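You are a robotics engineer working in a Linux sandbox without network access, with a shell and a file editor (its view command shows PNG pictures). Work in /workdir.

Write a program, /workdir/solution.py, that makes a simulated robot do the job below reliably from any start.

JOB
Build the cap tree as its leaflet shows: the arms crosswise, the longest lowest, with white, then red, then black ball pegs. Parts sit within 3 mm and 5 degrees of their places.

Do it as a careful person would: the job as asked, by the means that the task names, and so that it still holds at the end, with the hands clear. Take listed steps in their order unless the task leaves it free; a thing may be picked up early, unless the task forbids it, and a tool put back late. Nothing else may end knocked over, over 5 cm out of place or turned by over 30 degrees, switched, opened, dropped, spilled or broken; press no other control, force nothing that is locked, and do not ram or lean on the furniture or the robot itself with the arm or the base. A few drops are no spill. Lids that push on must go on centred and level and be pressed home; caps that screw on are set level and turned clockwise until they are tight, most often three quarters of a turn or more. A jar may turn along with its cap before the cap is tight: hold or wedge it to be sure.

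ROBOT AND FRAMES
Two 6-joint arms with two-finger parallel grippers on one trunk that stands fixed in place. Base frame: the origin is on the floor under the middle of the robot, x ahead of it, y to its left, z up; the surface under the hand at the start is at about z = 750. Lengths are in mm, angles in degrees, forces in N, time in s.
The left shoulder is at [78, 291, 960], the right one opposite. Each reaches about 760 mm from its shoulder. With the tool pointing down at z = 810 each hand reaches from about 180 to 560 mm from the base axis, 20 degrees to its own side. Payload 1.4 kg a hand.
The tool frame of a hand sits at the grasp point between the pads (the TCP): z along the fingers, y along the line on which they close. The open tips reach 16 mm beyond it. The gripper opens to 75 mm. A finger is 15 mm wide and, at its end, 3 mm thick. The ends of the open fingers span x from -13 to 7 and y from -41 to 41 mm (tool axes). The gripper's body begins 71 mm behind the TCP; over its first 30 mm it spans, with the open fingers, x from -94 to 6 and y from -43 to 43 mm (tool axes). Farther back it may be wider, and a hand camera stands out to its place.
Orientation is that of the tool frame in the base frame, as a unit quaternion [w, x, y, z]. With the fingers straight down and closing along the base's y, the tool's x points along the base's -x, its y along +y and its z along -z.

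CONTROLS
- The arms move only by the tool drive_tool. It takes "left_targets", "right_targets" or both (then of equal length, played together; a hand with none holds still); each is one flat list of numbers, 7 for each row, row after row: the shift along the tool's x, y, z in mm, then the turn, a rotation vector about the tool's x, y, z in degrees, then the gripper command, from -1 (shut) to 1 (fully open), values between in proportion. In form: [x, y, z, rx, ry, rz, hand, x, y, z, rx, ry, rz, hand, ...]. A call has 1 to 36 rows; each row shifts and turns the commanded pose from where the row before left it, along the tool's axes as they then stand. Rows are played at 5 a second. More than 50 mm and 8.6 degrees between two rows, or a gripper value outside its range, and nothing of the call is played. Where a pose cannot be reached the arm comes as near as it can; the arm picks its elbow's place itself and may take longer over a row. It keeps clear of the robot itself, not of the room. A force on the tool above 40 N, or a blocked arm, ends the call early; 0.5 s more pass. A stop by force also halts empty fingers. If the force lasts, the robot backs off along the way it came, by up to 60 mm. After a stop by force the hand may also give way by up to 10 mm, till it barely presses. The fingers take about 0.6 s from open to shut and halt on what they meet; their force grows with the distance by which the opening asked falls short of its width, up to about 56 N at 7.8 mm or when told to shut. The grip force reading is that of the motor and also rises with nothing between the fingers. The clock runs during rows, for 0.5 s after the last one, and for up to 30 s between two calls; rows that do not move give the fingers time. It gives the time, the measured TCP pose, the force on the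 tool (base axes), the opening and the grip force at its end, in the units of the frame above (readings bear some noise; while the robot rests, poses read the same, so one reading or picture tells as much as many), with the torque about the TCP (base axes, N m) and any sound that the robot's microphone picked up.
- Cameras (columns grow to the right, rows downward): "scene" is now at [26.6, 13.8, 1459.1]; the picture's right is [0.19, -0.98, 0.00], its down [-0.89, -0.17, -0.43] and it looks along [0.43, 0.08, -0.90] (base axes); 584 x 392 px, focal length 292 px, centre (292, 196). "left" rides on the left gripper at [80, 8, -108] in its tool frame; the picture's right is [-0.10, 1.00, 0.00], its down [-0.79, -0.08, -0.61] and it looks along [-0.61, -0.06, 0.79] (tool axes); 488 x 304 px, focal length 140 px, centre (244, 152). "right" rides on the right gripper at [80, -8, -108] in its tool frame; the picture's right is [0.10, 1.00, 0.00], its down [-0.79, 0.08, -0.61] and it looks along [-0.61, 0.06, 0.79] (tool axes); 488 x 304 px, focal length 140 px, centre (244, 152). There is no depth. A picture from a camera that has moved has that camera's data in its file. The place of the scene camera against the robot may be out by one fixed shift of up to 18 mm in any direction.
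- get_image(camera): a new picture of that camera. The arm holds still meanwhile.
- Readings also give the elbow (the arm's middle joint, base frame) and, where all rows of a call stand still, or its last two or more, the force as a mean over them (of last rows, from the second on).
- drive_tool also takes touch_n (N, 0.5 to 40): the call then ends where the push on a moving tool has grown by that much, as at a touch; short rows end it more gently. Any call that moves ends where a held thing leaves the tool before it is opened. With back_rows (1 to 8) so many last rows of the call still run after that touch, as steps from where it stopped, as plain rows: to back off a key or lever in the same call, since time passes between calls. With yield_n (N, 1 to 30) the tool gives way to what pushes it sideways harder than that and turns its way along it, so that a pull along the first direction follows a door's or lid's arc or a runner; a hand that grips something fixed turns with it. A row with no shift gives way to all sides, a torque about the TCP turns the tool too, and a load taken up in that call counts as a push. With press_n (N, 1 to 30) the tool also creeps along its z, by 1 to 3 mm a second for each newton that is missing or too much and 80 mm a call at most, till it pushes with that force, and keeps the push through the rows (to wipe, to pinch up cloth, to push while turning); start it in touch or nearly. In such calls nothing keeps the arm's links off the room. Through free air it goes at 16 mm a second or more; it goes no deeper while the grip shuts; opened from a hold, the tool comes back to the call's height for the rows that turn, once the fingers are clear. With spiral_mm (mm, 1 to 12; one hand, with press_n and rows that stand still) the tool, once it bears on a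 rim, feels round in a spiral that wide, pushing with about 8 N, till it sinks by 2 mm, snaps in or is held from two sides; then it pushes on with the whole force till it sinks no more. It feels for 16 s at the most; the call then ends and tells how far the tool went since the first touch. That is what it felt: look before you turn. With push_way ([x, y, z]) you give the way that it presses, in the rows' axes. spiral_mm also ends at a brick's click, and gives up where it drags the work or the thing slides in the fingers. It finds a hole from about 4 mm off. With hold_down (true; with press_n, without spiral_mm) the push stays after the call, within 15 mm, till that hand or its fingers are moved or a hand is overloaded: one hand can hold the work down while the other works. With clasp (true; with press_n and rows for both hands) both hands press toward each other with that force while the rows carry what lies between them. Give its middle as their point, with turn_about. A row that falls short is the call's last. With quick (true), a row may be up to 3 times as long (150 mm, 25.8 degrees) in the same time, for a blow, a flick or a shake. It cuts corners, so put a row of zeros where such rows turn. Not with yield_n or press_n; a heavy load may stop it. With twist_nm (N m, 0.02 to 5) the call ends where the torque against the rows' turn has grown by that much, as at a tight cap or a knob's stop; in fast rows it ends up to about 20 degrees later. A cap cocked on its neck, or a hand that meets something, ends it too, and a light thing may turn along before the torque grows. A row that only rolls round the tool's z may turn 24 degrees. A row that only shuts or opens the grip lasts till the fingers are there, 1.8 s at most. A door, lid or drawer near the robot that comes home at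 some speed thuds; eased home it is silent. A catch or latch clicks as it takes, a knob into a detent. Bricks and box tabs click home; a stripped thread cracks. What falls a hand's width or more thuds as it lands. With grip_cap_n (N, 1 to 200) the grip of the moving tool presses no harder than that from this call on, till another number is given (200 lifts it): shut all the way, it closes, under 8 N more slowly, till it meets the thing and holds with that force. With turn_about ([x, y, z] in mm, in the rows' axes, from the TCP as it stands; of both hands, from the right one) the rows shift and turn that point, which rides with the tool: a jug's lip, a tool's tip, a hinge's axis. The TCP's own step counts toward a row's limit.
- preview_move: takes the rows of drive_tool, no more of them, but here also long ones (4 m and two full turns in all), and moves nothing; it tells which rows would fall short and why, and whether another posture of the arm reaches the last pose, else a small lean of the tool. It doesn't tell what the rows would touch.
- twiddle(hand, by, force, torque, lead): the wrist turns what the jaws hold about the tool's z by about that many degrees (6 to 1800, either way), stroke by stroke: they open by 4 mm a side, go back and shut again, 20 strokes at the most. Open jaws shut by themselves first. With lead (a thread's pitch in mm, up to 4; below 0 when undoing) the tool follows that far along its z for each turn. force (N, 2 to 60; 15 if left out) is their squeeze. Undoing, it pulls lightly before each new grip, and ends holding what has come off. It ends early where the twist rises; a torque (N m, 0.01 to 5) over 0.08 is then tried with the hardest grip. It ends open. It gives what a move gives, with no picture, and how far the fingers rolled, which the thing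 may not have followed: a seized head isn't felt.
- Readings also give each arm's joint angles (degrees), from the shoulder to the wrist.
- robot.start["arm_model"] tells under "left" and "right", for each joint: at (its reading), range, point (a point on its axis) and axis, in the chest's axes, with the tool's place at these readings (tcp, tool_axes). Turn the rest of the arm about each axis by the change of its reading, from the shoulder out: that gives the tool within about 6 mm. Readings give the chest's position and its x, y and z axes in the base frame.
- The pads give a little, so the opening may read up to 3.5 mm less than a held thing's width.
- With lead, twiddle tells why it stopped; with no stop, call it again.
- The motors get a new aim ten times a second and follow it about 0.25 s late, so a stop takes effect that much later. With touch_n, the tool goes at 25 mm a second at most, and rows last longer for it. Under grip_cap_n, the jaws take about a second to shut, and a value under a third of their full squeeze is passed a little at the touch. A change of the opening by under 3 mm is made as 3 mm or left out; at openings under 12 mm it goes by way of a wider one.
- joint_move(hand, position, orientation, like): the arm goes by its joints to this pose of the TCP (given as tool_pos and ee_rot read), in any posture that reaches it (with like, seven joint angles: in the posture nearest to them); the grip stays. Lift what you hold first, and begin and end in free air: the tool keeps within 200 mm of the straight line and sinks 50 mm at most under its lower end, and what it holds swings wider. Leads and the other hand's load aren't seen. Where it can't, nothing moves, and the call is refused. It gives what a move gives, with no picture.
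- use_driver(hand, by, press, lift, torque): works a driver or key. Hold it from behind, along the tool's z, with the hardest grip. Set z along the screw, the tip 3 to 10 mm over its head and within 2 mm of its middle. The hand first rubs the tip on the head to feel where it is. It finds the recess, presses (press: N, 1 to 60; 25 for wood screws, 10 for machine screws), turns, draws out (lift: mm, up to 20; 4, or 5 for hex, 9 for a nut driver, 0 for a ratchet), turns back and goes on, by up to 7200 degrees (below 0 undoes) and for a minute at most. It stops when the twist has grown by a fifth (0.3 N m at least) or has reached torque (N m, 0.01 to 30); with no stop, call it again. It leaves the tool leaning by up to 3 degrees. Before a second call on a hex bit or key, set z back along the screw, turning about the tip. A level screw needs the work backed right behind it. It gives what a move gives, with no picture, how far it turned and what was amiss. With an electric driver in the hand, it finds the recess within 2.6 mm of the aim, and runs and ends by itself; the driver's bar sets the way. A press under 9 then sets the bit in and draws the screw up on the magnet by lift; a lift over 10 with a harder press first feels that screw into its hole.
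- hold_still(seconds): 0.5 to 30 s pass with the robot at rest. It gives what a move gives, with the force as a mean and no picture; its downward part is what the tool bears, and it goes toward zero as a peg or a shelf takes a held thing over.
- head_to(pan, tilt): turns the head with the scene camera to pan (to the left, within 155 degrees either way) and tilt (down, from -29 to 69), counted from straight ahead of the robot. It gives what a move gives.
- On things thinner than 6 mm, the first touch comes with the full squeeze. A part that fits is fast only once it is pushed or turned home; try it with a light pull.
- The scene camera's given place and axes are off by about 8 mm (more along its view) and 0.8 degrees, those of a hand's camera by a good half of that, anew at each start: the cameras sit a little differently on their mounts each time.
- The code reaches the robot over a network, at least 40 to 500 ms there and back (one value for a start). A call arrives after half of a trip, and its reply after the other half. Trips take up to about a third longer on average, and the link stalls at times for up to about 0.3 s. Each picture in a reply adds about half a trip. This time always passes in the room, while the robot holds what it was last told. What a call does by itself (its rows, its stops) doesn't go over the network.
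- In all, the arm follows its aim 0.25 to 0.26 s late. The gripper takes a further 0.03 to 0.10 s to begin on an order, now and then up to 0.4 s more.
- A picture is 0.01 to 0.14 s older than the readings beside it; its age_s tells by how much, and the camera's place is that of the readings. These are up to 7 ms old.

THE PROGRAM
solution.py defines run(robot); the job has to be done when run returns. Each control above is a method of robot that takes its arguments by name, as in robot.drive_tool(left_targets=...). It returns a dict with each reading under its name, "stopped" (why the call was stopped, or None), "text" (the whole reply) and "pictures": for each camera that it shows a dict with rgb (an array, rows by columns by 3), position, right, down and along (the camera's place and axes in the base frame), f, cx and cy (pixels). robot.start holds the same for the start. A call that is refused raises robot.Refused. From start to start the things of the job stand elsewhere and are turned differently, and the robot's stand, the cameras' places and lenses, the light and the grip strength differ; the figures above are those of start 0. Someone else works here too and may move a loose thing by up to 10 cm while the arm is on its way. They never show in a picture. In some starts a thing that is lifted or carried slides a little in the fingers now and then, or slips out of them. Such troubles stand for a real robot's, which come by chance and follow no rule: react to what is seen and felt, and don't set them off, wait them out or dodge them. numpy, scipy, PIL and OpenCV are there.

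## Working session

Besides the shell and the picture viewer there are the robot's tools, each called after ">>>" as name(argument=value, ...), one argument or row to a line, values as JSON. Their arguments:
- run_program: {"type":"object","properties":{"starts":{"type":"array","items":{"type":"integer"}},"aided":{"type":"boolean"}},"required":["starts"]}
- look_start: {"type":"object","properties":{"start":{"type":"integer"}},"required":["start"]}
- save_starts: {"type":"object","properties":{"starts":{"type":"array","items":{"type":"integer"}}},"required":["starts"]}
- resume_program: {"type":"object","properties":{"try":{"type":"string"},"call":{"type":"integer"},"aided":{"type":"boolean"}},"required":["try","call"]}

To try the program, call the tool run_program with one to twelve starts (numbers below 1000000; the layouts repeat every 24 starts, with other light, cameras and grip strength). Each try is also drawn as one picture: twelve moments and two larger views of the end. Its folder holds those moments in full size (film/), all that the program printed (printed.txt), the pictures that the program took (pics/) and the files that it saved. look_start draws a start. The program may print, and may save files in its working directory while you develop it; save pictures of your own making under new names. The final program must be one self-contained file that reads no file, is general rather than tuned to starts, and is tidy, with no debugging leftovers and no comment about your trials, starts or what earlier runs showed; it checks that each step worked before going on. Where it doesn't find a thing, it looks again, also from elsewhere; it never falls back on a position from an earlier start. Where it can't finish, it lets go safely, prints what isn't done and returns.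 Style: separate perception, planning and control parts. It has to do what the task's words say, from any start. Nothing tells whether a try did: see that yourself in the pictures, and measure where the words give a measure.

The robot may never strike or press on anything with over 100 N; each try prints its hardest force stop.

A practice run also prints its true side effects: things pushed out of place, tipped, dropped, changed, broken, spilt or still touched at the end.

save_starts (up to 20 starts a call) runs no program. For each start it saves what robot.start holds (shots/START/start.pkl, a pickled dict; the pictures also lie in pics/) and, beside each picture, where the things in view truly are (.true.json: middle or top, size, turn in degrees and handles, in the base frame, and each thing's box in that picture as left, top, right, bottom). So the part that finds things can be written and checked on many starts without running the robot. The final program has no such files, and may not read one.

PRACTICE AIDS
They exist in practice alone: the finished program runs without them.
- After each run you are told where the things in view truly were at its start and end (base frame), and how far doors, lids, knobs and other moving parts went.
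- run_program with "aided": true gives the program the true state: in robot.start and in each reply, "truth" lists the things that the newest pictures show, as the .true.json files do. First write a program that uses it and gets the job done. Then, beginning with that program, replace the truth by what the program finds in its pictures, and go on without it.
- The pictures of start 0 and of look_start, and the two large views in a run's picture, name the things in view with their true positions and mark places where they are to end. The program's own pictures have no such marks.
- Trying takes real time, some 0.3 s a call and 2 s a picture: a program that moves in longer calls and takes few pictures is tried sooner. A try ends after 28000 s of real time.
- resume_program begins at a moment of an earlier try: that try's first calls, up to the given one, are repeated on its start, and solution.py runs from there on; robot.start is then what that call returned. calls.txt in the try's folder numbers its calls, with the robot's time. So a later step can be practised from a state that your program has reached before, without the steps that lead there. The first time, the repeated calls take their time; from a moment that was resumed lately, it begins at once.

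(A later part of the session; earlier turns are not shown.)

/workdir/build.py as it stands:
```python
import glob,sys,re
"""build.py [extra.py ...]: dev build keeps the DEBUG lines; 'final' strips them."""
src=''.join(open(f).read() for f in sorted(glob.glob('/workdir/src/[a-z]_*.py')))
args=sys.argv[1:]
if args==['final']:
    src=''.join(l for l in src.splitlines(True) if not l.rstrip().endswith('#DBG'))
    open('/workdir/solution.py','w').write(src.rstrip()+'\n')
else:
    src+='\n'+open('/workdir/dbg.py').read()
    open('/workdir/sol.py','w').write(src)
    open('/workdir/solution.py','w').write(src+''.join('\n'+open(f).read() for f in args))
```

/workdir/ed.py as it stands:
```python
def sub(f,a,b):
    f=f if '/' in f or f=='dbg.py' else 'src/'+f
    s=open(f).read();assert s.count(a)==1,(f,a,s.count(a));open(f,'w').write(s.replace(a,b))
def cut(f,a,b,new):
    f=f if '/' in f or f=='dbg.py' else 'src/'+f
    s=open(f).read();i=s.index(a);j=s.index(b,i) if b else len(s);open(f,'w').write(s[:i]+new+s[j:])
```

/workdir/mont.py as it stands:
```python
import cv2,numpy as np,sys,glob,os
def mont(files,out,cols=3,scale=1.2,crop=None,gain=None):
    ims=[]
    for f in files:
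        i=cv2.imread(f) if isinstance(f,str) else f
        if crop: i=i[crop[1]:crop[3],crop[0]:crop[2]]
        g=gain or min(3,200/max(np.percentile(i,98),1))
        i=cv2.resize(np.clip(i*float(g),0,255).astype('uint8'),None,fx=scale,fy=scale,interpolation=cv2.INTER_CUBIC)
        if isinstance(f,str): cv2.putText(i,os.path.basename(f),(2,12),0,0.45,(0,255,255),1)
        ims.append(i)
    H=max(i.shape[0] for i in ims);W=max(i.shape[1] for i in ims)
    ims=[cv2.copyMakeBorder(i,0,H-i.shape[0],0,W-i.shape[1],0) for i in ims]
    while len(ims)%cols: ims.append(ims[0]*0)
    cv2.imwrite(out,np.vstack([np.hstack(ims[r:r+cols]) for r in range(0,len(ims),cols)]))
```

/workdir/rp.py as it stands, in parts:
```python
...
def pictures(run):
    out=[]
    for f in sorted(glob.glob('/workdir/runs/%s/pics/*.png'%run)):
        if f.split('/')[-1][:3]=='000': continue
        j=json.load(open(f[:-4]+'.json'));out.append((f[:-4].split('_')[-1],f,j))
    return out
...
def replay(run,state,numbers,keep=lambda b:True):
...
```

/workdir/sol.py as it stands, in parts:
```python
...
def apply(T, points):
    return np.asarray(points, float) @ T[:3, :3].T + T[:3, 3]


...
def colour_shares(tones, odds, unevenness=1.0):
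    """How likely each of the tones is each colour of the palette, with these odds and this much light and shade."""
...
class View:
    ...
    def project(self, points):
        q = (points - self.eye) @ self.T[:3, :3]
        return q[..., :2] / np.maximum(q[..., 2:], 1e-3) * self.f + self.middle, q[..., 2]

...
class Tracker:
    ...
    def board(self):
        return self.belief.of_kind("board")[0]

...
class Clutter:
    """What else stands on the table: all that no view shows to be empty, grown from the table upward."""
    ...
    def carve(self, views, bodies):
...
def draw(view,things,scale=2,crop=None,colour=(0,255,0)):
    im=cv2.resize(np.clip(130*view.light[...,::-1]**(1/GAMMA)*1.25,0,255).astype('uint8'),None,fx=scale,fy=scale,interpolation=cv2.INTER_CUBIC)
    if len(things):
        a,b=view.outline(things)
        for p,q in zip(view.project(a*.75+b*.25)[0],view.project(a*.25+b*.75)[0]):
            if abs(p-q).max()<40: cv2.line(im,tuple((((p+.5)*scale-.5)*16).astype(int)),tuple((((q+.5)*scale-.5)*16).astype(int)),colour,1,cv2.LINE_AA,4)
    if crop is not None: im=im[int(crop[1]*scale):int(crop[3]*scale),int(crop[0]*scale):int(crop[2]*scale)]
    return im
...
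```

View /workdir/m.png

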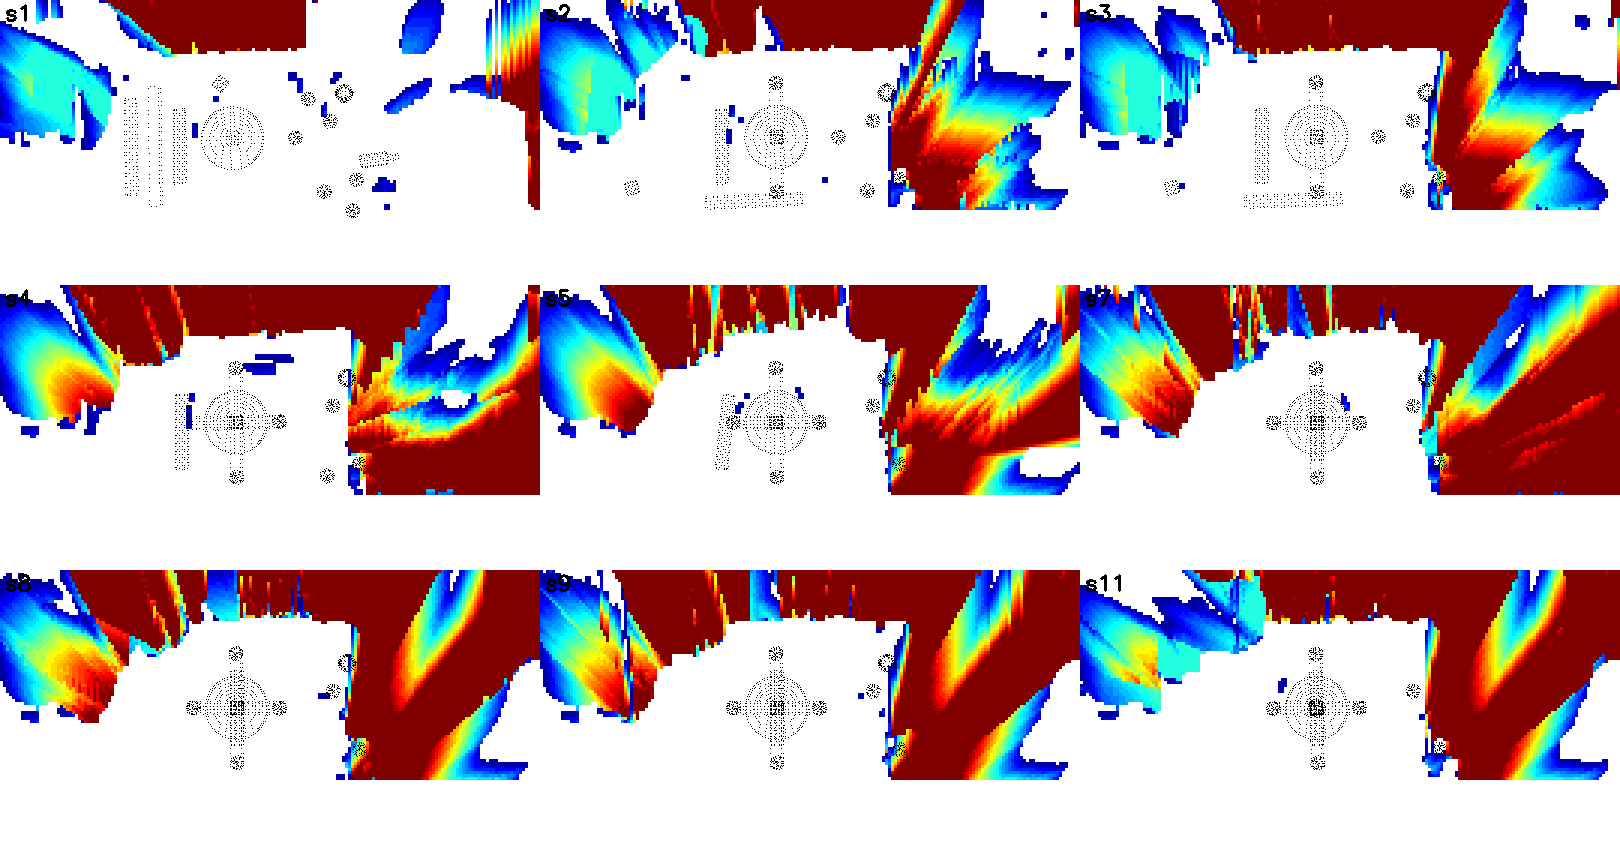

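```bash
cd /workdir && sed -n '1,/^class Fit/p' src/c_vision.py; grep -n "^look" runs/021_start2/log.txt | grep -A5 scene | cut -c1-60 | head -20
```

```text
# =============================================================================
# Perception: fitting shapes to the edges in a picture
# =============================================================================

CLUTTER = 0.15
GAMMA = 2.2
# Colours against the board's, in logarithms of brightness, red over green and blue over green:
# how common they are, their mean, and the Cholesky factor of their scatter.
PALETTE = {
    "board": (1.0, (0.02, 0, 0), (0.2, -0.003, 0.017, 0.006, -0.01, 0.023)),
    "table": (1.0, (0.05, -0.09, 0.32), (0.23, 0, 0.02, 0, -0.008, 0.021)),
    "timber": (0.5, (-0.22, 0.12, -0.11), (0.26, -0.022, 0.028, 0.042, -0.032, 0.035)),
    "walnut": (0.3, (-0.56, 0.12, 0.05), (0.25, -0.035, 0.05, 0.035, -0.04, 0.038)),
    "white": (0.3, (0.24, -0.11, 0.2), (0.24, -0.013, 0.022, 0.026, -0.02, 0.026)),
    "red": (0.6, (-0.8, 0.98, 0.16), (0.3, -0.12, 0.2, 0.04, 0, 0.08)),
    "black": (0.3, (-1.03, -0.1, 0.32), (0.28, -0.02, 0.042, 0.012, -0.025, 0.057))}


def colour_shares(tones, odds, unevenness=1.0):
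    """How likely each of the tones is each colour of the palette, with these odds and this much light and shade."""
    shares = {}
    for name, (common, mean, factor) in PALETTE.items():
        L = np.zeros((3, 3))
        L[np.tril_indices(3)] = factor
        L[0, 0] *= unevenness
        z = (tones - np.float32(mean)) @ np.float32(np.linalg.inv(L).T)
        shares[name] = np.float32(common / np.linalg.det(L)) * odds.get(name, 1) / (1 + (z * z).sum(2) / 5) ** 4
    total = sum(shares.values()) + 1
    return {name: share / total for name, share in shares.items()}


def camera_pose(picture):
    u, _, v = np.linalg.svd(np.array([picture["right"], picture["down"], picture["along"]], float).T)
    return pose(u @ v, picture["position"])


class View:
    """A picture, the pose of its camera, and which of its pixels the robot leaves free."""

    def __init__(self, camera, picture):
        self.camera, self.T = camera, camera_pose(picture)
        self.f, self.middle = picture["f"], np.array([picture["cx"], picture["cy"]]) - 0.5
        rgb = np.asarray(picture["rgb"], np.float32)[..., :3]
        level = max(float(np.percentile(rgb, 75)), 10)
        self.light = cv2.GaussianBlur((rgb / level) ** GAMMA, (0, 0), 0.6)
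        r, g, b = np.moveaxis(np.log(level * self.light ** (1 / GAMMA) + 2.5), 2, 0)
        self.tones = np.dstack([(r + g + b) / 3, r - g, b - g])
        self.free = np.ones(rgb.shape[:2], np.uint8)
        self.shares, self.fits, self.bare, self.anchor = {}, {}, None, None

    def sort_colours(self, board_tone, board):
        """Make maps of the bare ground, and of how likely each pixel shows each colour of the palette.

        Sun and shade are told from the bare ground around each pixel, and taken out.
        """
        def haze(image):
            small = cv2.resize(image, None, fx=0.25, fy=0.25, interpolation=cv2.INTER_AREA)
            return cv2.resize(cv2.GaussianBlur(small, (0, 0), 7), self.free.shape[::-1])

        on_board = cv2.GaussianBlur(np.float32(self.depth_map([board]) > 0), (0, 0), 2)
        odds = {"board": np.minimum(2 * on_board, 1) + 0.002, "table": np.minimum(2 - 2 * on_board, 1) + 0.002}
        tones = cv2.GaussianBlur(self.tones, (0, 0), 0.6) - np.float32(board_tone)
        shares = colour_shares(tones, odds, 1.4)
        self.bare = shares["table"] + shares["board"] + 0.2 * on_board > 0.5
        sure = {"board": shares["board"], "table": shares["table"] + np.minimum(shares["black"], 6 * shares["table"])}
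        ground = {name: ((share > 0.8) * np.float32(self.free))[..., None] for name, share in sure.items()}
        light = haze(sum(share * (tones - np.float32(PALETTE[name][1])) for name, share in ground.items()))
        light /= haze(sum(ground.values()))[..., None] + 0.12
        self.shares = colour_shares(tones - light * np.float32([0.8, 1, 1]), odds)

    @property
    def eye(self):
        return self.T[:3, 3]

    def project(self, points):
        q = (points - self.eye) @ self.T[:3, :3]
        return q[..., :2] / np.maximum(q[..., 2:], 1e-3) * self.f + self.middle, q[..., 2]

    def ray(self, uv):
        d = (np.asarray(uv, float) - self.middle) / self.f
        return np.concatenate([d, np.ones(d.shape[:-1] + (1,))], -1) @ self.T[:3, :3].T

    def at_height(self, uv, z):
        d = self.ray(uv)
        return self.eye + d * ((z - self.eye[2]) / np.minimum(d[..., 2:], -1e-3))

    def sample(self, uv, image):
        """Values of a map of the picture's size at pixel places (..., 2); zero outside it."""
        count = uv.size // 2
        flat = np.zeros((count // 512 + 1, 512, 2), np.float32)
        flat.reshape(-1, 2)[:count] = np.clip(uv.reshape(-1, 2), -9, 9999)
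        values = cv2.remap(image, flat, None, cv2.INTER_LINEAR)
        return values.reshape((-1,) + image.shape[2:])[:count].reshape(uv.shape[:-1] + image.shape[2:])

    def paint(self, image, points, value, rim=3):
        """Fill the convex hull of the points."""
        uv, depth = self.project(points)
        if (depth > 10).sum() > 2:
            hull = cv2.convexHull(np.clip(uv[depth > 10], -3000, 3000).round().astype(np.int32))
            cv2.fillConvexPoly(image, hull, value)
            cv2.polylines(image, [hull], True, value, rim)

    def depth_map(self, bodies, rim=1):
        """Roughly how far each pixel is from the nearest of the bodies; zero where it shows none."""
        depths = np.zeros(self.free.shape, np.float32)
        hulls = [apply(body.T, hull) for body in bodies for hull in body.shape.hulls]
        for depth, k in sorted((-self.project(hull.mean(0))[1], k) for k, hull in enumerate(hulls)):
            self.paint(depths, hulls[k], max(-float(depth), 1), rim)
        return depths

    def mask_shape(self, shape, margin, unless):
        """Mask a fixed shape, but not where one of the bodies `unless` is in front of it."""
        rows, columns = self.free.shape
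        uv = np.stack(np.meshgrid(np.arange(columns // 4) * 4 + 1.5, np.arange(rows // 4) * 4 + 1.5), -1)
        depths = self.sample(uv, self.depth_map(unless, 17)).reshape(-1, 1)
        ends = self.eye + np.where(depths > 0, depths, 2000) * self.ray(uv).reshape(-1, 3)
        hidden = shape.blocks(ends, self.eye, -margin)
        self.free[cv2.resize(np.uint8(hidden).reshape(uv.shape[:2]), (columns, rows)) > 0] = 0

    def mask_spheres(self, centres, radii):
        uv, depth = self.project(centres)
        for p, d, r in zip(uv, depth, radii):
            if d > r and np.abs(p).max() < 3000:
                stretch = np.hypot(1, norm(p - self.middle) / self.f)
                cv2.circle(self.free, (int(p[0]), int(p[1])), int(self.f * r / d * stretch + 2), 0, -1)

    def sees(self, points, blockers=()):
        """Which points lie in the free part of the picture with none of the (shape, pose) before them."""
        uv, depth = self.project(points)
        ok = (depth > 15) & (uv > 3).all(1) & (uv < np.array(self.free.shape[::-1]) - 4).all(1)
        ok[ok] = self.free[uv[ok, 1].round().astype(int), uv[ok, 0].round().astype(int)] > 0
        for shape, T in blockers:
            d, c = points[ok] - self.eye, apply(T, shape.centre) - self.eye
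            t = np.clip(d @ c / np.maximum((d * d).sum(1), 1e-9), 0, 1)
            near = np.flatnonzero(ok)[norm(d * t[:, None] - c, axis=1) < shape.radius]
            if len(near):
                back = inv(T)
                ok[near] = ~shape.blocks(apply(back, points[near]), apply(back, self.eye))
        return ok

    def outline(self, things, blockers=()):
        """The visible pieces of the outlines of (shape, pose) things."""
        ends = [[apply(T, p) for p in shape.outline(apply(inv(T), self.eye), 6 / self.f)] for shape, T in things]
        a, b = np.vstack([e[0] for e in ends]), np.vstack([e[1] for e in ends])
        ok = self.sees((a + b) / 2, list(things) + list(blockers))
        return a[ok], b[ok]


class Edges:
    """Pieces of a model's outline laid over a picture, and the picture's edges beside each."""

    def __init__(self, view, starts, ends):
        along = view.project(ends)[0] - view.project(starts)[0]
        length = norm(along, axis=1)
        ok = (length > 1) & (length < 40)
        self.view, self.points, self.along = view, ((starts + ends) / 2)[ok], along[ok]
        self.uv = view.project(self.points)[0]
        self.normal = (along[:, ::-1] * [-1, 1] / np.maximum(length, 1e-9)[:, None])[ok]
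        self.weight = np.minimum(length[ok] / 6, 1)

    def jacobian(self, pivot):
        """Pixels that each piece moves along its normal for a twist about the pivot."""
        R = self.view.T[:3, :3]
        q = (self.points - self.view.eye) @ R
        g = np.c_[self.normal, -(self.normal * q[:, :2]).sum(1) / q[:, 2]] * self.view.f / q[:, 2:] @ R.T
        return np.c_[g, np.radians(np.cross(self.points - pivot, g))]

    def contrast(self, reach):
        """Offsets along the normals, and there the slope of the colour and its weight by brightness."""
        offsets = np.arange(-reach - 1.5, reach + 1.6, 0.5)
        grid = (self.uv[:, None, None] + np.linspace(-0.4, 0.4, 5)[:, None, None] * self.along[:, None, None]
                + offsets[:, None] * self.normal[:, None, None])
        inside = np.clip(grid, 0, np.array(self.view.free.shape[::-1]) - 1)
        light = self.view.sample(inside, self.view.light).mean(1)
        colour = 130 * light ** (1 / GAMMA)

        def slope(values):
            step = values[:, 4:] - values[:, :-4]
            grey = step.mean(2, keepdims=True)
            return np.sqrt(grey[..., 0] ** 2 + 3 * ((step - grey) ** 2).mean(2))

        return offsets[2:-2], slope(light), slope(colour) * 2 / np.sqrt(colour[:, 2:-2].mean(2) + 20)

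    def peaks(self, reach, keep):
        """Offsets and strengths (0 to 1) of the strongest edges beside each piece."""
        offsets, slope, contrast = self.contrast(reach)
        left, middle, right = slope[:, :-2], slope[:, 1:-1], slope[:, 2:]
        strength = np.where((middle > left) & (middle >= right), contrast[:, 1:-1], 0)
        place = offsets[1:-1] + (strength > 0) * 0.25 * (left - right) / np.minimum(left - 2 * middle + right, -1e-9)
        best = np.argsort(-strength, 1)[:, :keep]
        strength = np.take_along_axis(strength, best, 1) ** 2
        return np.take_along_axis(place, best, 1), strength / (strength + 1)


class Fit:
590:look 78 scene t771 reg 0.73 bb:79/90 la:83/77 ff:77/95 m
592:look 79 left t778 reg 0.59 bb:81/85 la:87/73 ff:70/99 ma
594:look 80 left t780 reg 0.59 bb:89/89 ff:36/96? ma:85/81 s
597:look 81 right t790 reg 0.64 bb:79/91 la:79/67 ff:68/97 m
599:look 82 right t793 reg 0.80 bb:86/90 tt:63/88 rp:80/82 r
605:look 83 left t809 reg 0.73 bb:75/42 la:79/91 ff:75/85 ma
--
650:look 90 scene t860 reg 0.74 bb:79/89 la:84/77 ff:72/94 m
652:look 91 left t866 reg 0.65 bb:88/87 la:85/71 ff:74/99 ma
654:look 92 left t870 reg 0.60 bb:85/89 ma:87/94 sa:34/69? b
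657:look 93 right t878 reg 0.73 bb:80/90 la:86/42 ff:54/95 m
659:look 94 right t881 reg 0.67 bb:82/93 la:79/54 ff:36/99? 
665:look 95 left t901 reg 0.62 bb:86/82 la:65/55 ff:61/96 ma
--
904:look 125 scene t1137 reg 0.71 bb:78/90 la:80/79 ff:70/93
906:look 126 left t1143 reg 0.61 bb:90/96 la:87/69 ff:60/98 
908:look 127 left t1150 reg 0.55 bb:92/95 la:75/91 ff:74/98 
911:look 128 right t1159 reg 0.67 bb:78/94 la:66/91 ff:71/95
914:look 129 right t1166 reg 0.73 bb:81/48 la:81/0 ff:72/85 
920:look 130 left t1181 reg 0.71 bb:74/67 ff:48/62 rp:79/82 
```

```bash
cd /workdir && export OMP_NUM_THREADS=1 && grep "^look" runs/021_start2/log.txt | head -7 | cut -c1-50; python3 -c "
from mont import mont
d='runs/021_start2/'
mont([d+'o001_scene.jpg',d+'o004_right.jpg',d+'o005_right.jpg',d+'o078_scene.jpg',d+'o081_right.jpg',d+'o082_right.jpg'] if __import__('os').path.exists(d+'o001_scene.jpg') else [d+'o003_right.jpg',d+'o004_right.jpg',d+'o078_scene.jpg',d+'o081_right.jpg',d+'o082_right.jpg'],'m.png',3,0.5)
"; ls runs/021_start2/pics | head -20; sed -n 1,85p dbg.py | cut -c1-220
```

```text
look 1 left t17 reg 0.64 bb:86/60 la:62/96 ma:72/9
look 2 left t20 reg 0.70 bb:90/75 la:57/90 ma:72/9
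look 3 right t31 reg 0.71 bb:71/67 la:73/82 ma:84/
look 4 right t34 reg 0.73 bb:73/79
look 5 right t81 reg 0.68 bb:84/83 la:82/44 ff:71/
look 6 right t85 reg 0.62 bb:72/41 bb:73/84 tt:77/
look 7 right t91 reg 0.74 bb:83/90 bb:67/60 tt:83/
000_left.json
000_left.png
000_right.json
000_right.png
000_scene.json
000_scene.png
005_scene.json
005_scene.png
008_left.json
008_left.png
010_left.json
010_left.png
015_right.json
015_right.png
017_right.json
017_right.png
022_right.json
022_right.png
024_right.json
024_right.png
import pickle as _pk
def draw(view,things,scale=2,crop=None,colour=(0,255,0)):
    im=cv2.resize(np.clip(130*view.light[...,::-1]**(1/GAMMA)*1.25,0,255).astype('uint8'),None,fx=scale,fy=scale,interpolation=cv2.INTER_CUBIC)
    if len(things):
        a,b=view.outline(things)
        for p,q in zip(view.project(a*.75+b*.25)[0],view.project(a*.25+b*.75)[0]):
            if abs(p-q).max()<40: cv2.line(im,tuple((((p+.5)*scale-.5)*16).astype(int)),tuple((((q+.5)*scale-.5)*16).astype(int)),colour,1,cv2.LINE_AA,4)
    if crop is not None: im=im[int(crop[1]*scale):int(crop[3]*scale),int(crop[0]*scale):int(crop[2]*scale)]
    return im
KIND={'tree foot':'foot','trunk block':'block','ball peg':'white peg','tree top':'top','cap tree board':'board','long arm':'long arm','medium arm':'medium arm','short arm':'short arm'}
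def true_bodies(things,tilted=False):
    out=[]
    for t in things:
        if t['name'] in KIND and 'size' in t and (tilted or not t['tilt']):
            k=KIND[t['name']];c=np.array(t['centre']);c[2]=t['foot_top_z'][0]
            b=Body(k,pose(rot((t['yaw']+(90 if k=='board' else 0))*Z),c));b.truth=t;out.append(b)
    return out
np.set_printoptions(precision=1,suppress=True,linewidth=250)
_LOG=[]
def note(*a):
    s=' '.join(('%.2f'%x if isinstance(x,float) else str(x)) for x in a)
    with open('log.txt','a') as f: f.write(s+'\n')
class NoClutter:
    def distance(self,p): return np.full(len(p),1e3)
def truth_of(r):
    t=r.get('truth') or []
    return t if isinstance(t,list) else t['things']
def why(P,hand,q):
    room=P.rooms[hand];T,places,axes=room.belief.arm(hand,q);centres,radii=link_spheres(places,axes);g=place_points(T,room.points);out=[]
    for nm,X_,r in(('grip',g,room.radii),('link',centres[:,:7],radii[:7]+4)):
        d=room.gaps(X_,r)
        if d.min()<9:
            i=np.unravel_index(d.argmin(),d.shape);p=X_[i];b=min(P.others,key=lambda b:b.distance(p));e=b.distance(p)-r[i[1]]
            out.append('%s@%d %s gap %.0f (%s %.0f, z %.0f)'%(nm,i[0],np.int32(room.points[i[1]]) if nm=='grip' else i[1],d.min(),b.name,e,p[2]))
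    return 'm%.0f trunk %s '%(joint_margin(q).min(),np.int32(room._off_the_trunk(q).min(1)))+'; '.join(out)
def explain(P,T,rise=LIFT,own=0):
    for hand in SIDE:
        c=P.access(hand,T,rise,slice(None))+own;j,k=np.unravel_index(c.argmin(),c.shape)
        if not np.isfinite(c.min()): print('   ',hand,'no reach');continue
        at=T@P.turns[k]@P.grips.poses[j];G=P.grips.poses[j];q=P.belief.joints_for(hand,np.array([at,shifted(at,P.grips.retreat(at,T)),shifted(at,rise*Z)]))
        print('   ',hand,'%.1f tilt %d'%(c.min(),np.degrees(np.arctan2(G[0,2],-G[2,2]))),'z',np.round(at[:3,2]*100),why(P,hand,q))
import time as _time
_N=[0];_T0=_time.time();_TRUE={}
def _ab(b): return b.name[0]+b.kind[0]
def _mid(b): return apply(b.T,[0,0,b.shape.height/2])
def _yaw(T): return np.degrees(np.arctan2(T[1,0],T[0,0]))
def _true(b,L,within=30):
    T=[t for t in L if 'size' in t and KIND.get(t['name'],' x').split()[-1]==b.kind and (b.kind!='arm' or t['name']==b.name)]
    t=min(T,key=lambda t:norm(_mid(b)-t['centre']),default=None)
    return t if t and norm(_mid(b)-t['centre'])<within else None
def _err(b,L):
    t=_true(b,L,45)
    if not t: return None
    return np.r_[_mid(b)-t['centre'],((_yaw(b.T)-t['yaw']+45)%90-45)*(b.kind!='peg'),angle(b.axis,Z)-t['tilt']]
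def debug_trace(e):
    import traceback
    if not isinstance(e,Trouble): note('TROUBLE CRASH',traceback.format_exc());print(traceback.format_exc())
def debug_view(rig,view):
    _N[0]+=1
    cv2.imwrite('o%03d_%s.jpg'%(_N[0],view.camera),draw(view,[b.solid for b in rig.belief.bodies],2),[1,85])
    note('look',_N[0],view.camera,'t%d'%(_time.time()-_T0),'reg %.2f'%view.registration.quality,' '.join('%s:%d/%d%s'%(_ab(b),100*f.quality,100*f.colour,'!'*int(f.strayed)+'?'*(not f.found)) for b,f in view.fits.items() 
    for t in rig.truth:
        if 'size' in t: _TRUE[t['name'],tuple(np.round(np.array(t['centre'])/10))]=t
def debug_body(rig,tag,b):
    e=_err(b,rig.truth or [])
    if e is None and tag[:4]=='take': e=_err(b,list(_TRUE.values()))
    e0=_err(rig.tracker.board,list(_TRUE.values()))
    note('  ',tag,b.name,b.centre,'tilt %d'%angle(b.axis,Z),'err',e if e is None or e0 is None else e-np.r_[e0[:2],0,0,0])
def debug_seat(rig,place,b,reply=None,tag='watch'):
    L=truth_of(reply) if reply else rig.truth;e,f=_err(b,L),_err(place.base,L);r=None
    if e is not None and f is not None:
        r=e-f;r[:3]-=np.radians(f[3])*np.cross(Z,_mid(b)-_mid(place.base))
    note('  ',tag,b.name,'off',place.offset(b,place.seat),'bt %.1f'%angle(place.base.axis,Z),'true',(_true(place.base,L,45) or {}).get('tilt'),'relerr',r)
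def debug_move(m,goal):
    G=m.grip;at=m.body.T@G;to=m.place.T@(np.eye(4) if m.turn is None else m.turn)@G
    note('MOVE',m.body.name,m.body.centre,m.hand,'cost %.1f'%m.cost,'SHOVE'*(m.turn is None)+'direct' if m.place is goal else 'SHOVE '*(m.turn is None)+ 'stop %s t%d'%(m.place.T[:3,3],angle(m.place.T[:3,2],Z)),'griptilt 
def debug_state(job,tag=None):
    if not hasattr(job.scout,'clutter'): return
    B=job.belief;ix=lambda k:B.bodies.index(k) if isinstance(k,Body) else k
    _pk.dump(dict(P=B.P,slots={ix(k):v for k,v in B.slots.items()},error={k:v for k,v in B.error.items() if not isinstance(k,Body)},joints=B.joints,opening=B.opening,mount=B.mount,
        bodies=[(b.name,b.T,b.local,ix(b.parent)) for b in B.bodies],field=np.float16(job.scout.clutter.field),boxes=job.scout.clutter.boxes,places=[(p.local,ix(p.part) if p.part in B.bodies else None) for p in job.place
def trim(C):
    solid=C.field<0
    for T in C.boxes: solid[CLEAR_BOX.distance(at_level(apply(inv(T),C.cells[:,:,0])[...,:2],100.))<30,13:]=False
    C.field=8*np.where(solid,.5-distance_transform_edt(solid),distance_transform_edt(~solid)-.5)
```

View /workdir/m.png

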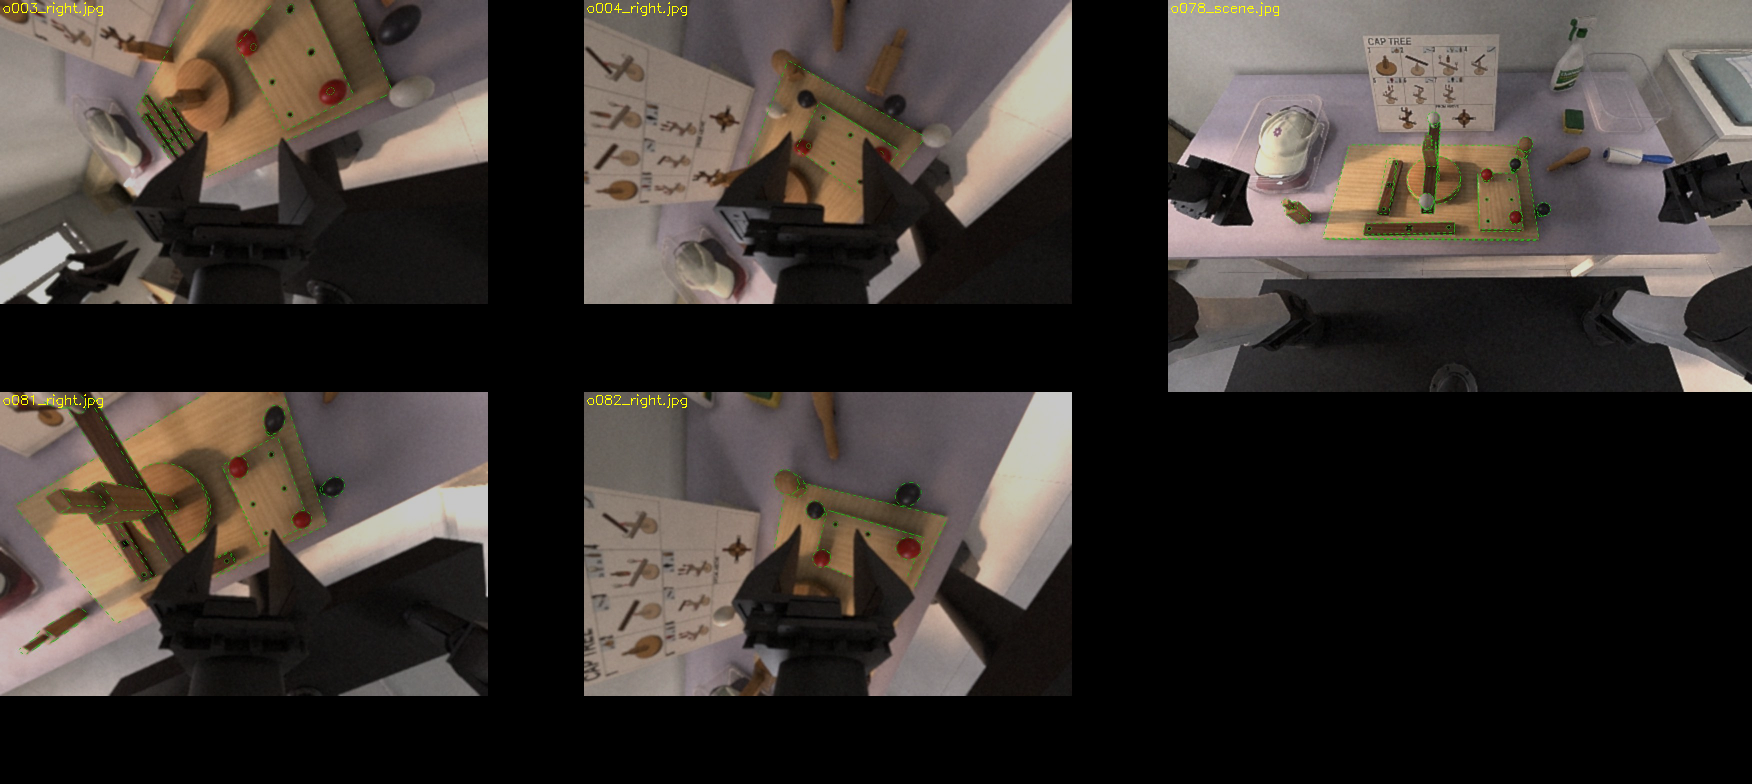

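```bash
cd /workdir && cat rp.py rs.py | cut -c1-240; ls runs/021_start2/pics/*.png | sed -n '80,90p'; cat runs/021_start2/pics/005_scene.json | head -c 600
```

```text
"""replay helpers: pictures of a run with the belief of a saved state"""
from sol import *
import json,glob,pickle
from PIL import Image
def pictures(run):
    out=[]
    for f in sorted(glob.glob('/workdir/runs/%s/pics/*.png'%run)):
        if f.split('/')[-1][:3]=='000': continue
        j=json.load(open(f[:-4]+'.json'));out.append((f[:-4].split('_')[-1],f,j))
    return out
def picture(entry):
    c,f,j=entry
    return c,dict(j,rgb=np.array(Image.open(f))[...,:3])
def replay(run,state,numbers,keep=lambda b:True):
    B,C,S,places=load_state('/workdir/runs/%s/state%s.pkl'%(run,state));tr=Tracker(B);tr.finger_fits=dict.fromkeys(SIDE,9);P=pictures(run);views=[]
    for b in B.bodies[::-1]:
        if not keep(b): B.forget(b)
    for n in numbers:
        c,p=picture(P[n])
        for h in SIDE:
            B.opening[h]=75
            if h!=c: B.moved(h,forward(h,PARKED[h])[0])
        views.append(tr.absorb(tr.frame(c,p)))
    return B,tr,tr.renew(views)
COL={'board':(120,200,230),'table':(200,150,170),'timber':(0,140,255),'walnut':(30,50,110),'white':(255,255,255),'red':(0,0,255),'black':(0,0,0)}
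def classes(v): return np.uint8(sum(v.shares[k][...,None]*np.array(c) for k,c in COL.items())+(1-sum(v.shares.values()))[...,None]*np.array([0,160,0]))
"""replay the first pictures of a run from scratch"""
from rp import *
import sol,sys
def start_belief(run):
    st=pickle.load(open('/workdir/shots/0/start.pkl','rb'))
    for c in ('scene','left','right'):
        pass
    B=Belief(st);return B
def survey(run,n=5):
    P=pictures(run);B=start_belief(run);tr=Tracker(B);views=[]
    def view(k):
        c,p=picture(P[k])
        for h in SIDE:
            if h!=c: B.moved(h,forward(h,PARKED[h])[0])
        return tr.frame(c,p)
    def take(b): B.add(b,rest_spread(b),tr.board);tr.rest_on_ground(b)
    v=view(0);bd=Body('board',find_board(v));B.add(bd,spread(6,1),('camera','scene'));tr.rest_on_ground(bd);views.append(tr.absorb(v))
    for b in find_parts([v],B.bodies,['foot',*ARM_LENGTH]):
        if b.merit>.6: take(b)
    for k in range(1,n): views.append(tr.absorb(view(k)))
    return B,tr,views,view,take
def missing(B): return list((Counter(PART_NAMES)-Counter(b.name for b in B.bodies)).elements())
runs/021_start2/pics/342_left.png
runs/021_start2/pics/348_left.png
runs/021_start2/pics/350_scene.png
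runs/021_start2/pics/352_left.png
runs/021_start2/pics/354_left.png
runs/021_start2/pics/357_right.png
runs/021_start2/pics/360_right.png
runs/021_start2/pics/364_left.png
runs/021_start2/pics/366_left.png
runs/021_start2/pics/372_left.png
runs/021_start2/pics/375_left.png
{"position": [34.9, 0.1, 1464.9], "right": [0.0014, -1.0, 0.0], "down": [-0.8663, -0.0012, -0.4995], "along": [0.4995, 0.0007, -0.8663], "f": 261.5, "cx": 292.0, "cy": 196.0, "age_s": 0.031}
```

```bash
cd /workdir && export OMP_NUM_THREADS=1 && cat > t28.py <<'EOF'
"""t28.py RUN:STATE ...: replay the last survey before a state; show bare maps and clutter"""
from rp import *
import sys,re
rows=[]
for a in sys.argv[1:]:
    run,state=a.split(':');P=pictures(run);sc=[i for i,p in enumerate(P) if p[0]=='scene']
    n=sc[int(state[1:])-1] if state!='s1' else 0
    B,tr,views=replay(run,state,range(n,n+5))
    C=Clutter();C.carve(views,B.bodies);h=(C.field<0).sum(2)*8
    im=cv2.applyColorMap(np.uint8(np.clip(h,0,255)),cv2.COLORMAP_JET);im[h==0]=255
    row=[cv2.resize(np.ascontiguousarray(im[::-1,::-1]),(420,180),interpolation=cv2.INTER_NEAREST)]
    for v in (views[0],views[2],views[4]):
        im=draw(v,[],1);im[~v.bare&(v.free>0)]=im[~v.bare&(v.free>0)]//2+np.uint8([0,110,0]);row.append(cv2.resize(im,(290,180),interpolation=cv2.INTER_AREA))
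    row=np.hstack(row);cv2.putText(row,a,(5,172),0,0.5,(0,0,0),1);rows.append(row)
cv2.imwrite('m.png',np.vstack(rows))
EOF
ls runs/02[01]_*/states*.pkl | tr '\n' ' ' | sed 's/runs\///g; s/.pkl//g; s/states/s/g'; python3 t28.py 021_start2:s2 021_start2:s4 021_start2:s7 021_start14:s2 021_start15:s2 021_start16:s2
```

```text
020_start14/s1 020_start16/s1 020_start18/s1 020_start18/s2 020_start18/s3 020_start2/s1 020_start2/s2 020_start2/s3 020_start2/s4 020_start2/s5 020_start2/s6 020_start20/s1 020_start21/s1 020_start22/s1 020_start23/s1 020_start23/s3 020_start29/s1 020_start29/s2 020_start29/s3 020_start29/s4 020_start6/s1 021_start10/s1 021_start14/s1 021_start14/s2 021_start15/s1 021_start15/s2 021_start15/s3 021_start16/s1 021_start16/s2 021_start17/s1 021_start17/s2 021_start18/s1 021_start18/s2 021_start2/s1 021_start2/s10 021_start2/s11 021_start2/s2 021_start2/s3 021_start2/s4 021_start2/s5 021_start2/s6 021_start2/s7 021_start2/s8 021_start2/s9 021_start22/s1 021_start23/s1 021_start23/s2 021_start29/s1 021_start29/s2 
```

View /workdir/m.png

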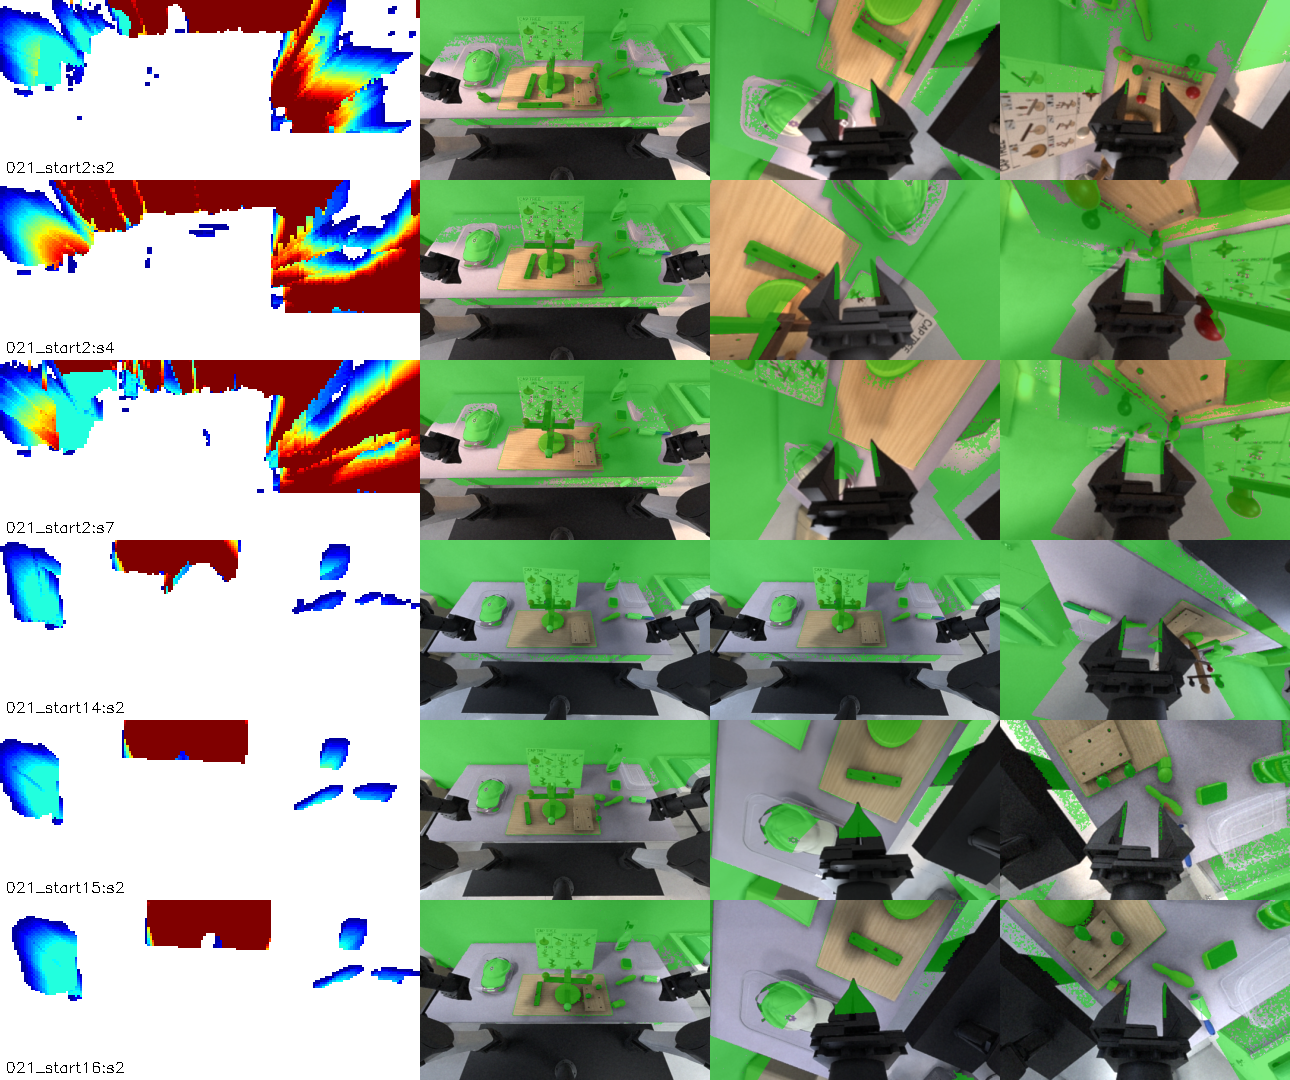

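```bash
cd /workdir && export OMP_NUM_THREADS=1 && cat > t29.py <<'EOF'
from rp import *
import sys
np.set_printoptions(precision=2)
for a in sys.argv[1:]:
    run,state=a.split(':');P=pictures(run);sc=[i for i,p in enumerate(P) if p[0]=='scene']
    n=sc[int(state[1:])-1] if state!='s1' else 0
    B,tr,views=replay(run,state,range(n,n+1));v=views[0]
    print(a,tr.board_tone['scene'])
    for p in ([-100,-380,0],[0,-340,0],[210,-150,0],[-150,-550,0],[-150,380,0],[210,250,0],[-140,-100,8],[140,200,8],[0,-290,8]):
        uv=v.project(apply(tr.board.T,np.array([p],float)))[0][0].astype(int);t=np.median(v.tones[uv[1]-3:uv[1]+4,uv[0]-3:uv[0]+4].reshape(-1,3),0)-tr.board_tone['scene']
        s=colour_shares(np.float32(t)[None,None],{'board':0.002 if p[2]==0 else 1},1.4);print('   ',p,t,{k:round(float(x[0,0]),2) for k,x in s.items() if x>0.05})
EOF
python3 t29.py 021_start2:s1 021_start2:s4 021_start14:s2
```

```text
021_start2:s1 [ 4.43  0.25 -0.34]
    [-100, -380, 0] [-0.38 -0.15  0.37] {'table': 0.5, 'black': 0.48}
    [0, -340, 0] [-0.43 -0.14  0.39] {'table': 0.4, 'black': 0.58}
    [210, -150, 0] [ 0.13 -0.12  0.37] {'table': 0.98}
    [-150, -550, 0] [-0.12 -0.18  0.42] {'table': 0.24, 'black': 0.68}
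    [-150, 380, 0] [ 0.48 -0.1   0.34] {'table': 1.0}
    [210, 250, 0] [ 0.1  -0.16  0.41] {'table': 0.59, 'black': 0.33}
    [-140, -100, 8] [ 0.1   0.02 -0.03] {'board': 0.99}
    [140, 200, 8] [-0.4   0.12  0.06] {'walnut': 0.99}
    [0, -290, 8] [-0.46 -0.06  0.05] {'board': 0.65, 'white': 0.29}
021_start2:s4 [ 4.55  0.25 -0.35]
    [-100, -380, 0] [-0.48 -0.19  0.41] {'table': 0.08, 'black': 0.88}
    [0, -340, 0] [-0.47 -0.17  0.41] {'table': 0.11, 'black': 0.86}
    [210, -150, 0] [-0.52  0.08  0.35] {'red': 0.09, 'black': 0.09}
    [-150, -550, 0] [-0.21 -0.19  0.43] {'table': 0.11, 'black': 0.8}
    [-150, 380, 0] [ 0.36 -0.1   0.35] {'table': 1.0}
    [210, 250, 0] [-0.02 -0.17  0.41] {'table': 0.36, 'black': 0.55}
    [-140, -100, 8] [-0.04  0.03 -0.02] {'board': 0.99}
    [140, 200, 8] [ 0.06 -0.03  0.05] {'board': 0.99}
    [0, -290, 8] [-0.57 -0.06  0.08] {'board': 0.24, 'white': 0.69}
021_start14:s2 [ 4.18  0.08 -0.21]
    [-100, -380, 0] [-0.11 -0.11  0.36] {'table': 0.99}
    [0, -340, 0] [-0.14 -0.11  0.33] {'table': 0.99}
    [210, -150, 0] [ 0.13 -0.08  0.29] {'table': 1.0}
    [-150, -550, 0] [ 0.13 -0.1   0.33] {'table': 1.0}
    [-150, 380, 0] [ 0.4  -0.09  0.33] {'table': 1.0}
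    [210, 250, 0] [ 0.31 -0.07  0.3 ] {'table': 1.0}
    [-140, -100, 8] [-0.11 -0.02  0.01] {'board': 1.0}
    [140, 200, 8] [ 0.29  0.02 -0.02] {'board': 0.98}
    [0, -290, 8] [-0.22  0.01 -0.02] {'board': 1.0}
```

```bash
cd /workdir && export OMP_NUM_THREADS=1 && cp -r src old/src_ctx8 && grep -n "\.bare" src/*.py && python3 - <<'EOF'
from ed import *
sub('c_vision.py','''        self.bare = shares["table"] + shares["board"] + 0.2 * on_board > 0.5
        sure = {"board": shares["board"], "table": shares["table"] + np.minimum(shares["black"], 6 * shares["table"])}
''','''        shaded = shares["black"] * (tones[..., 0] > DEEPEST_SHADE) * (1 - on_board)
        self.bare = shares["table"] + shaded + shares["board"] + 0.2 * on_board > 0.5
        shaded = np.maximum(shaded, np.minimum(shares["black"], 6 * shares["table"]))
        sure = {"board": shares["board"], "table": shares["table"] + shaded}
''')
sub('c_vision.py','''(0.28, -0.02, 0.042, 0.012, -0.025, 0.057))}
''','''(0.28, -0.02, 0.042, 0.012, -0.025, 0.057))}
# Out of the sun the table takes on the hue of black, but stays brighter than this.
DEEPEST_SHADE = -0.7
''')
EOF
python3 build.py && python3 t28.py 021_start2:s2 021_start2:s4 021_start2:s7 021_start14:s2 021_start15:s2 021_start29:s2
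```

```text
src/c_vision.py:49:        self.shares, self.fits, self.bare, self.anchor = {}, {}, None, None
src/c_vision.py:64:        self.bare = shares["table"] + shares["board"] + 0.2 * on_board > 0.5
src/f_search.py:235:            bare = cv2.medianBlur(np.uint8(view.bare), 5)
```

View /workdir/m.png

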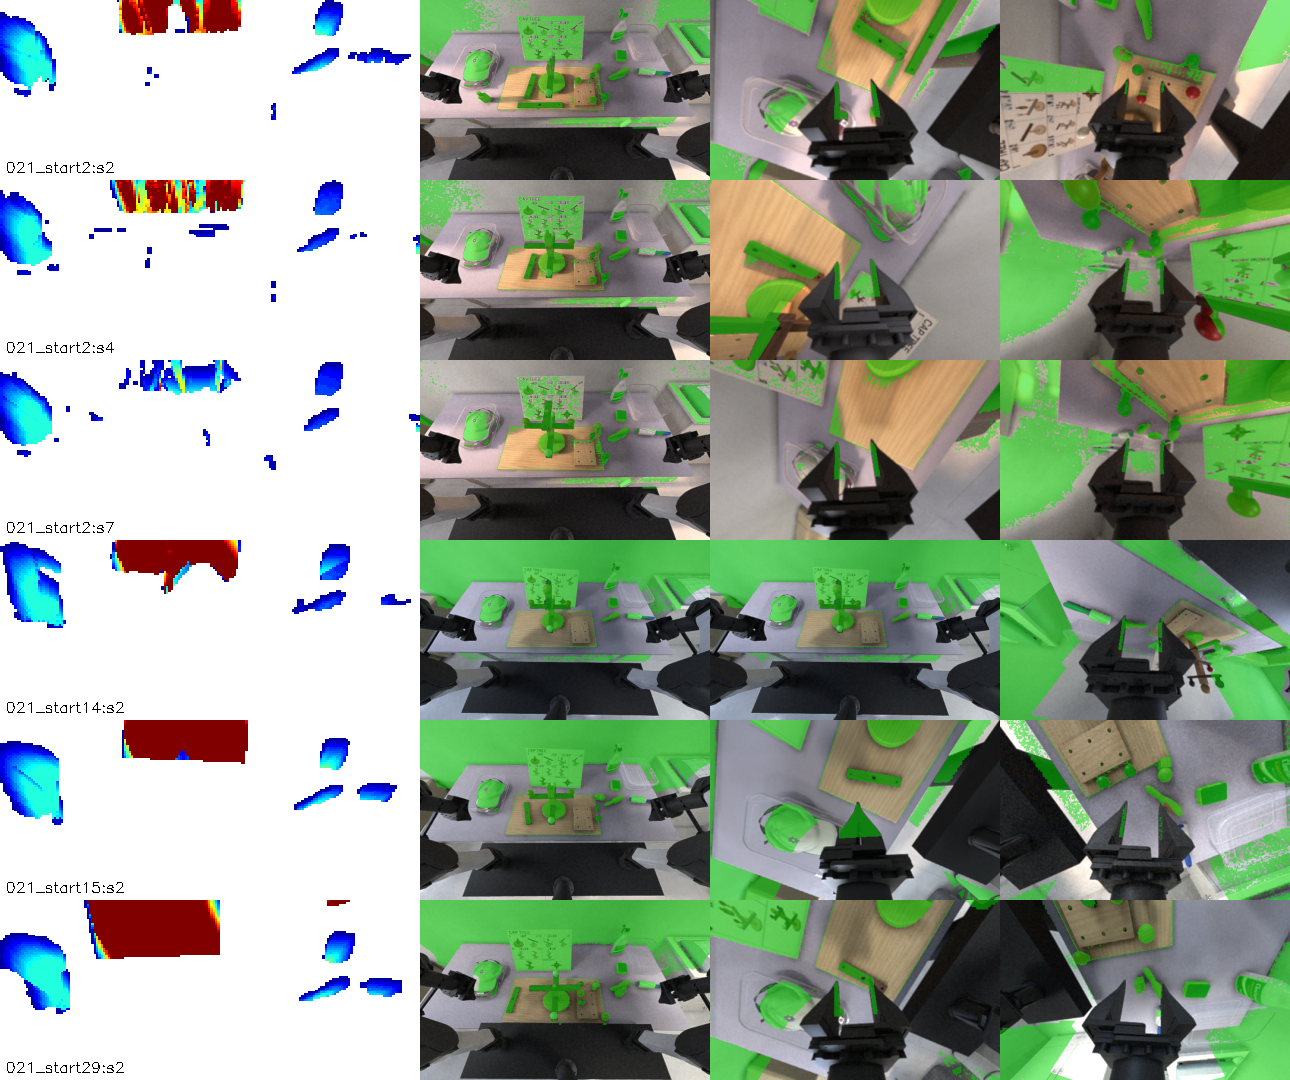

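```bash
cd /workdir && export OMP_NUM_THREADS=1 && python3 - <<'EOF'
from ed import *
sub('c_vision.py','''(tones[..., 0] > DEEPEST_SHADE) * (1 - on_board)''','''(tones[..., ::2] > SHADE).all(2) * (1 - on_board)''')
sub('c_vision.py','''# Out of the sun the table takes on the hue of black, but stays brighter than this.
DEEPEST_SHADE = -0.7
''','''# Out of the sun the table comes near to black, but stays brighter and bluer than this.
SHADE = (-0.7, 0.36)
''')
EOF
python3 build.py && python3 t28.py 021_start2:s2 021_start2:s4 021_start2:s7 021_start2:s9 021_start14:s2
```

```text
(no output)
```

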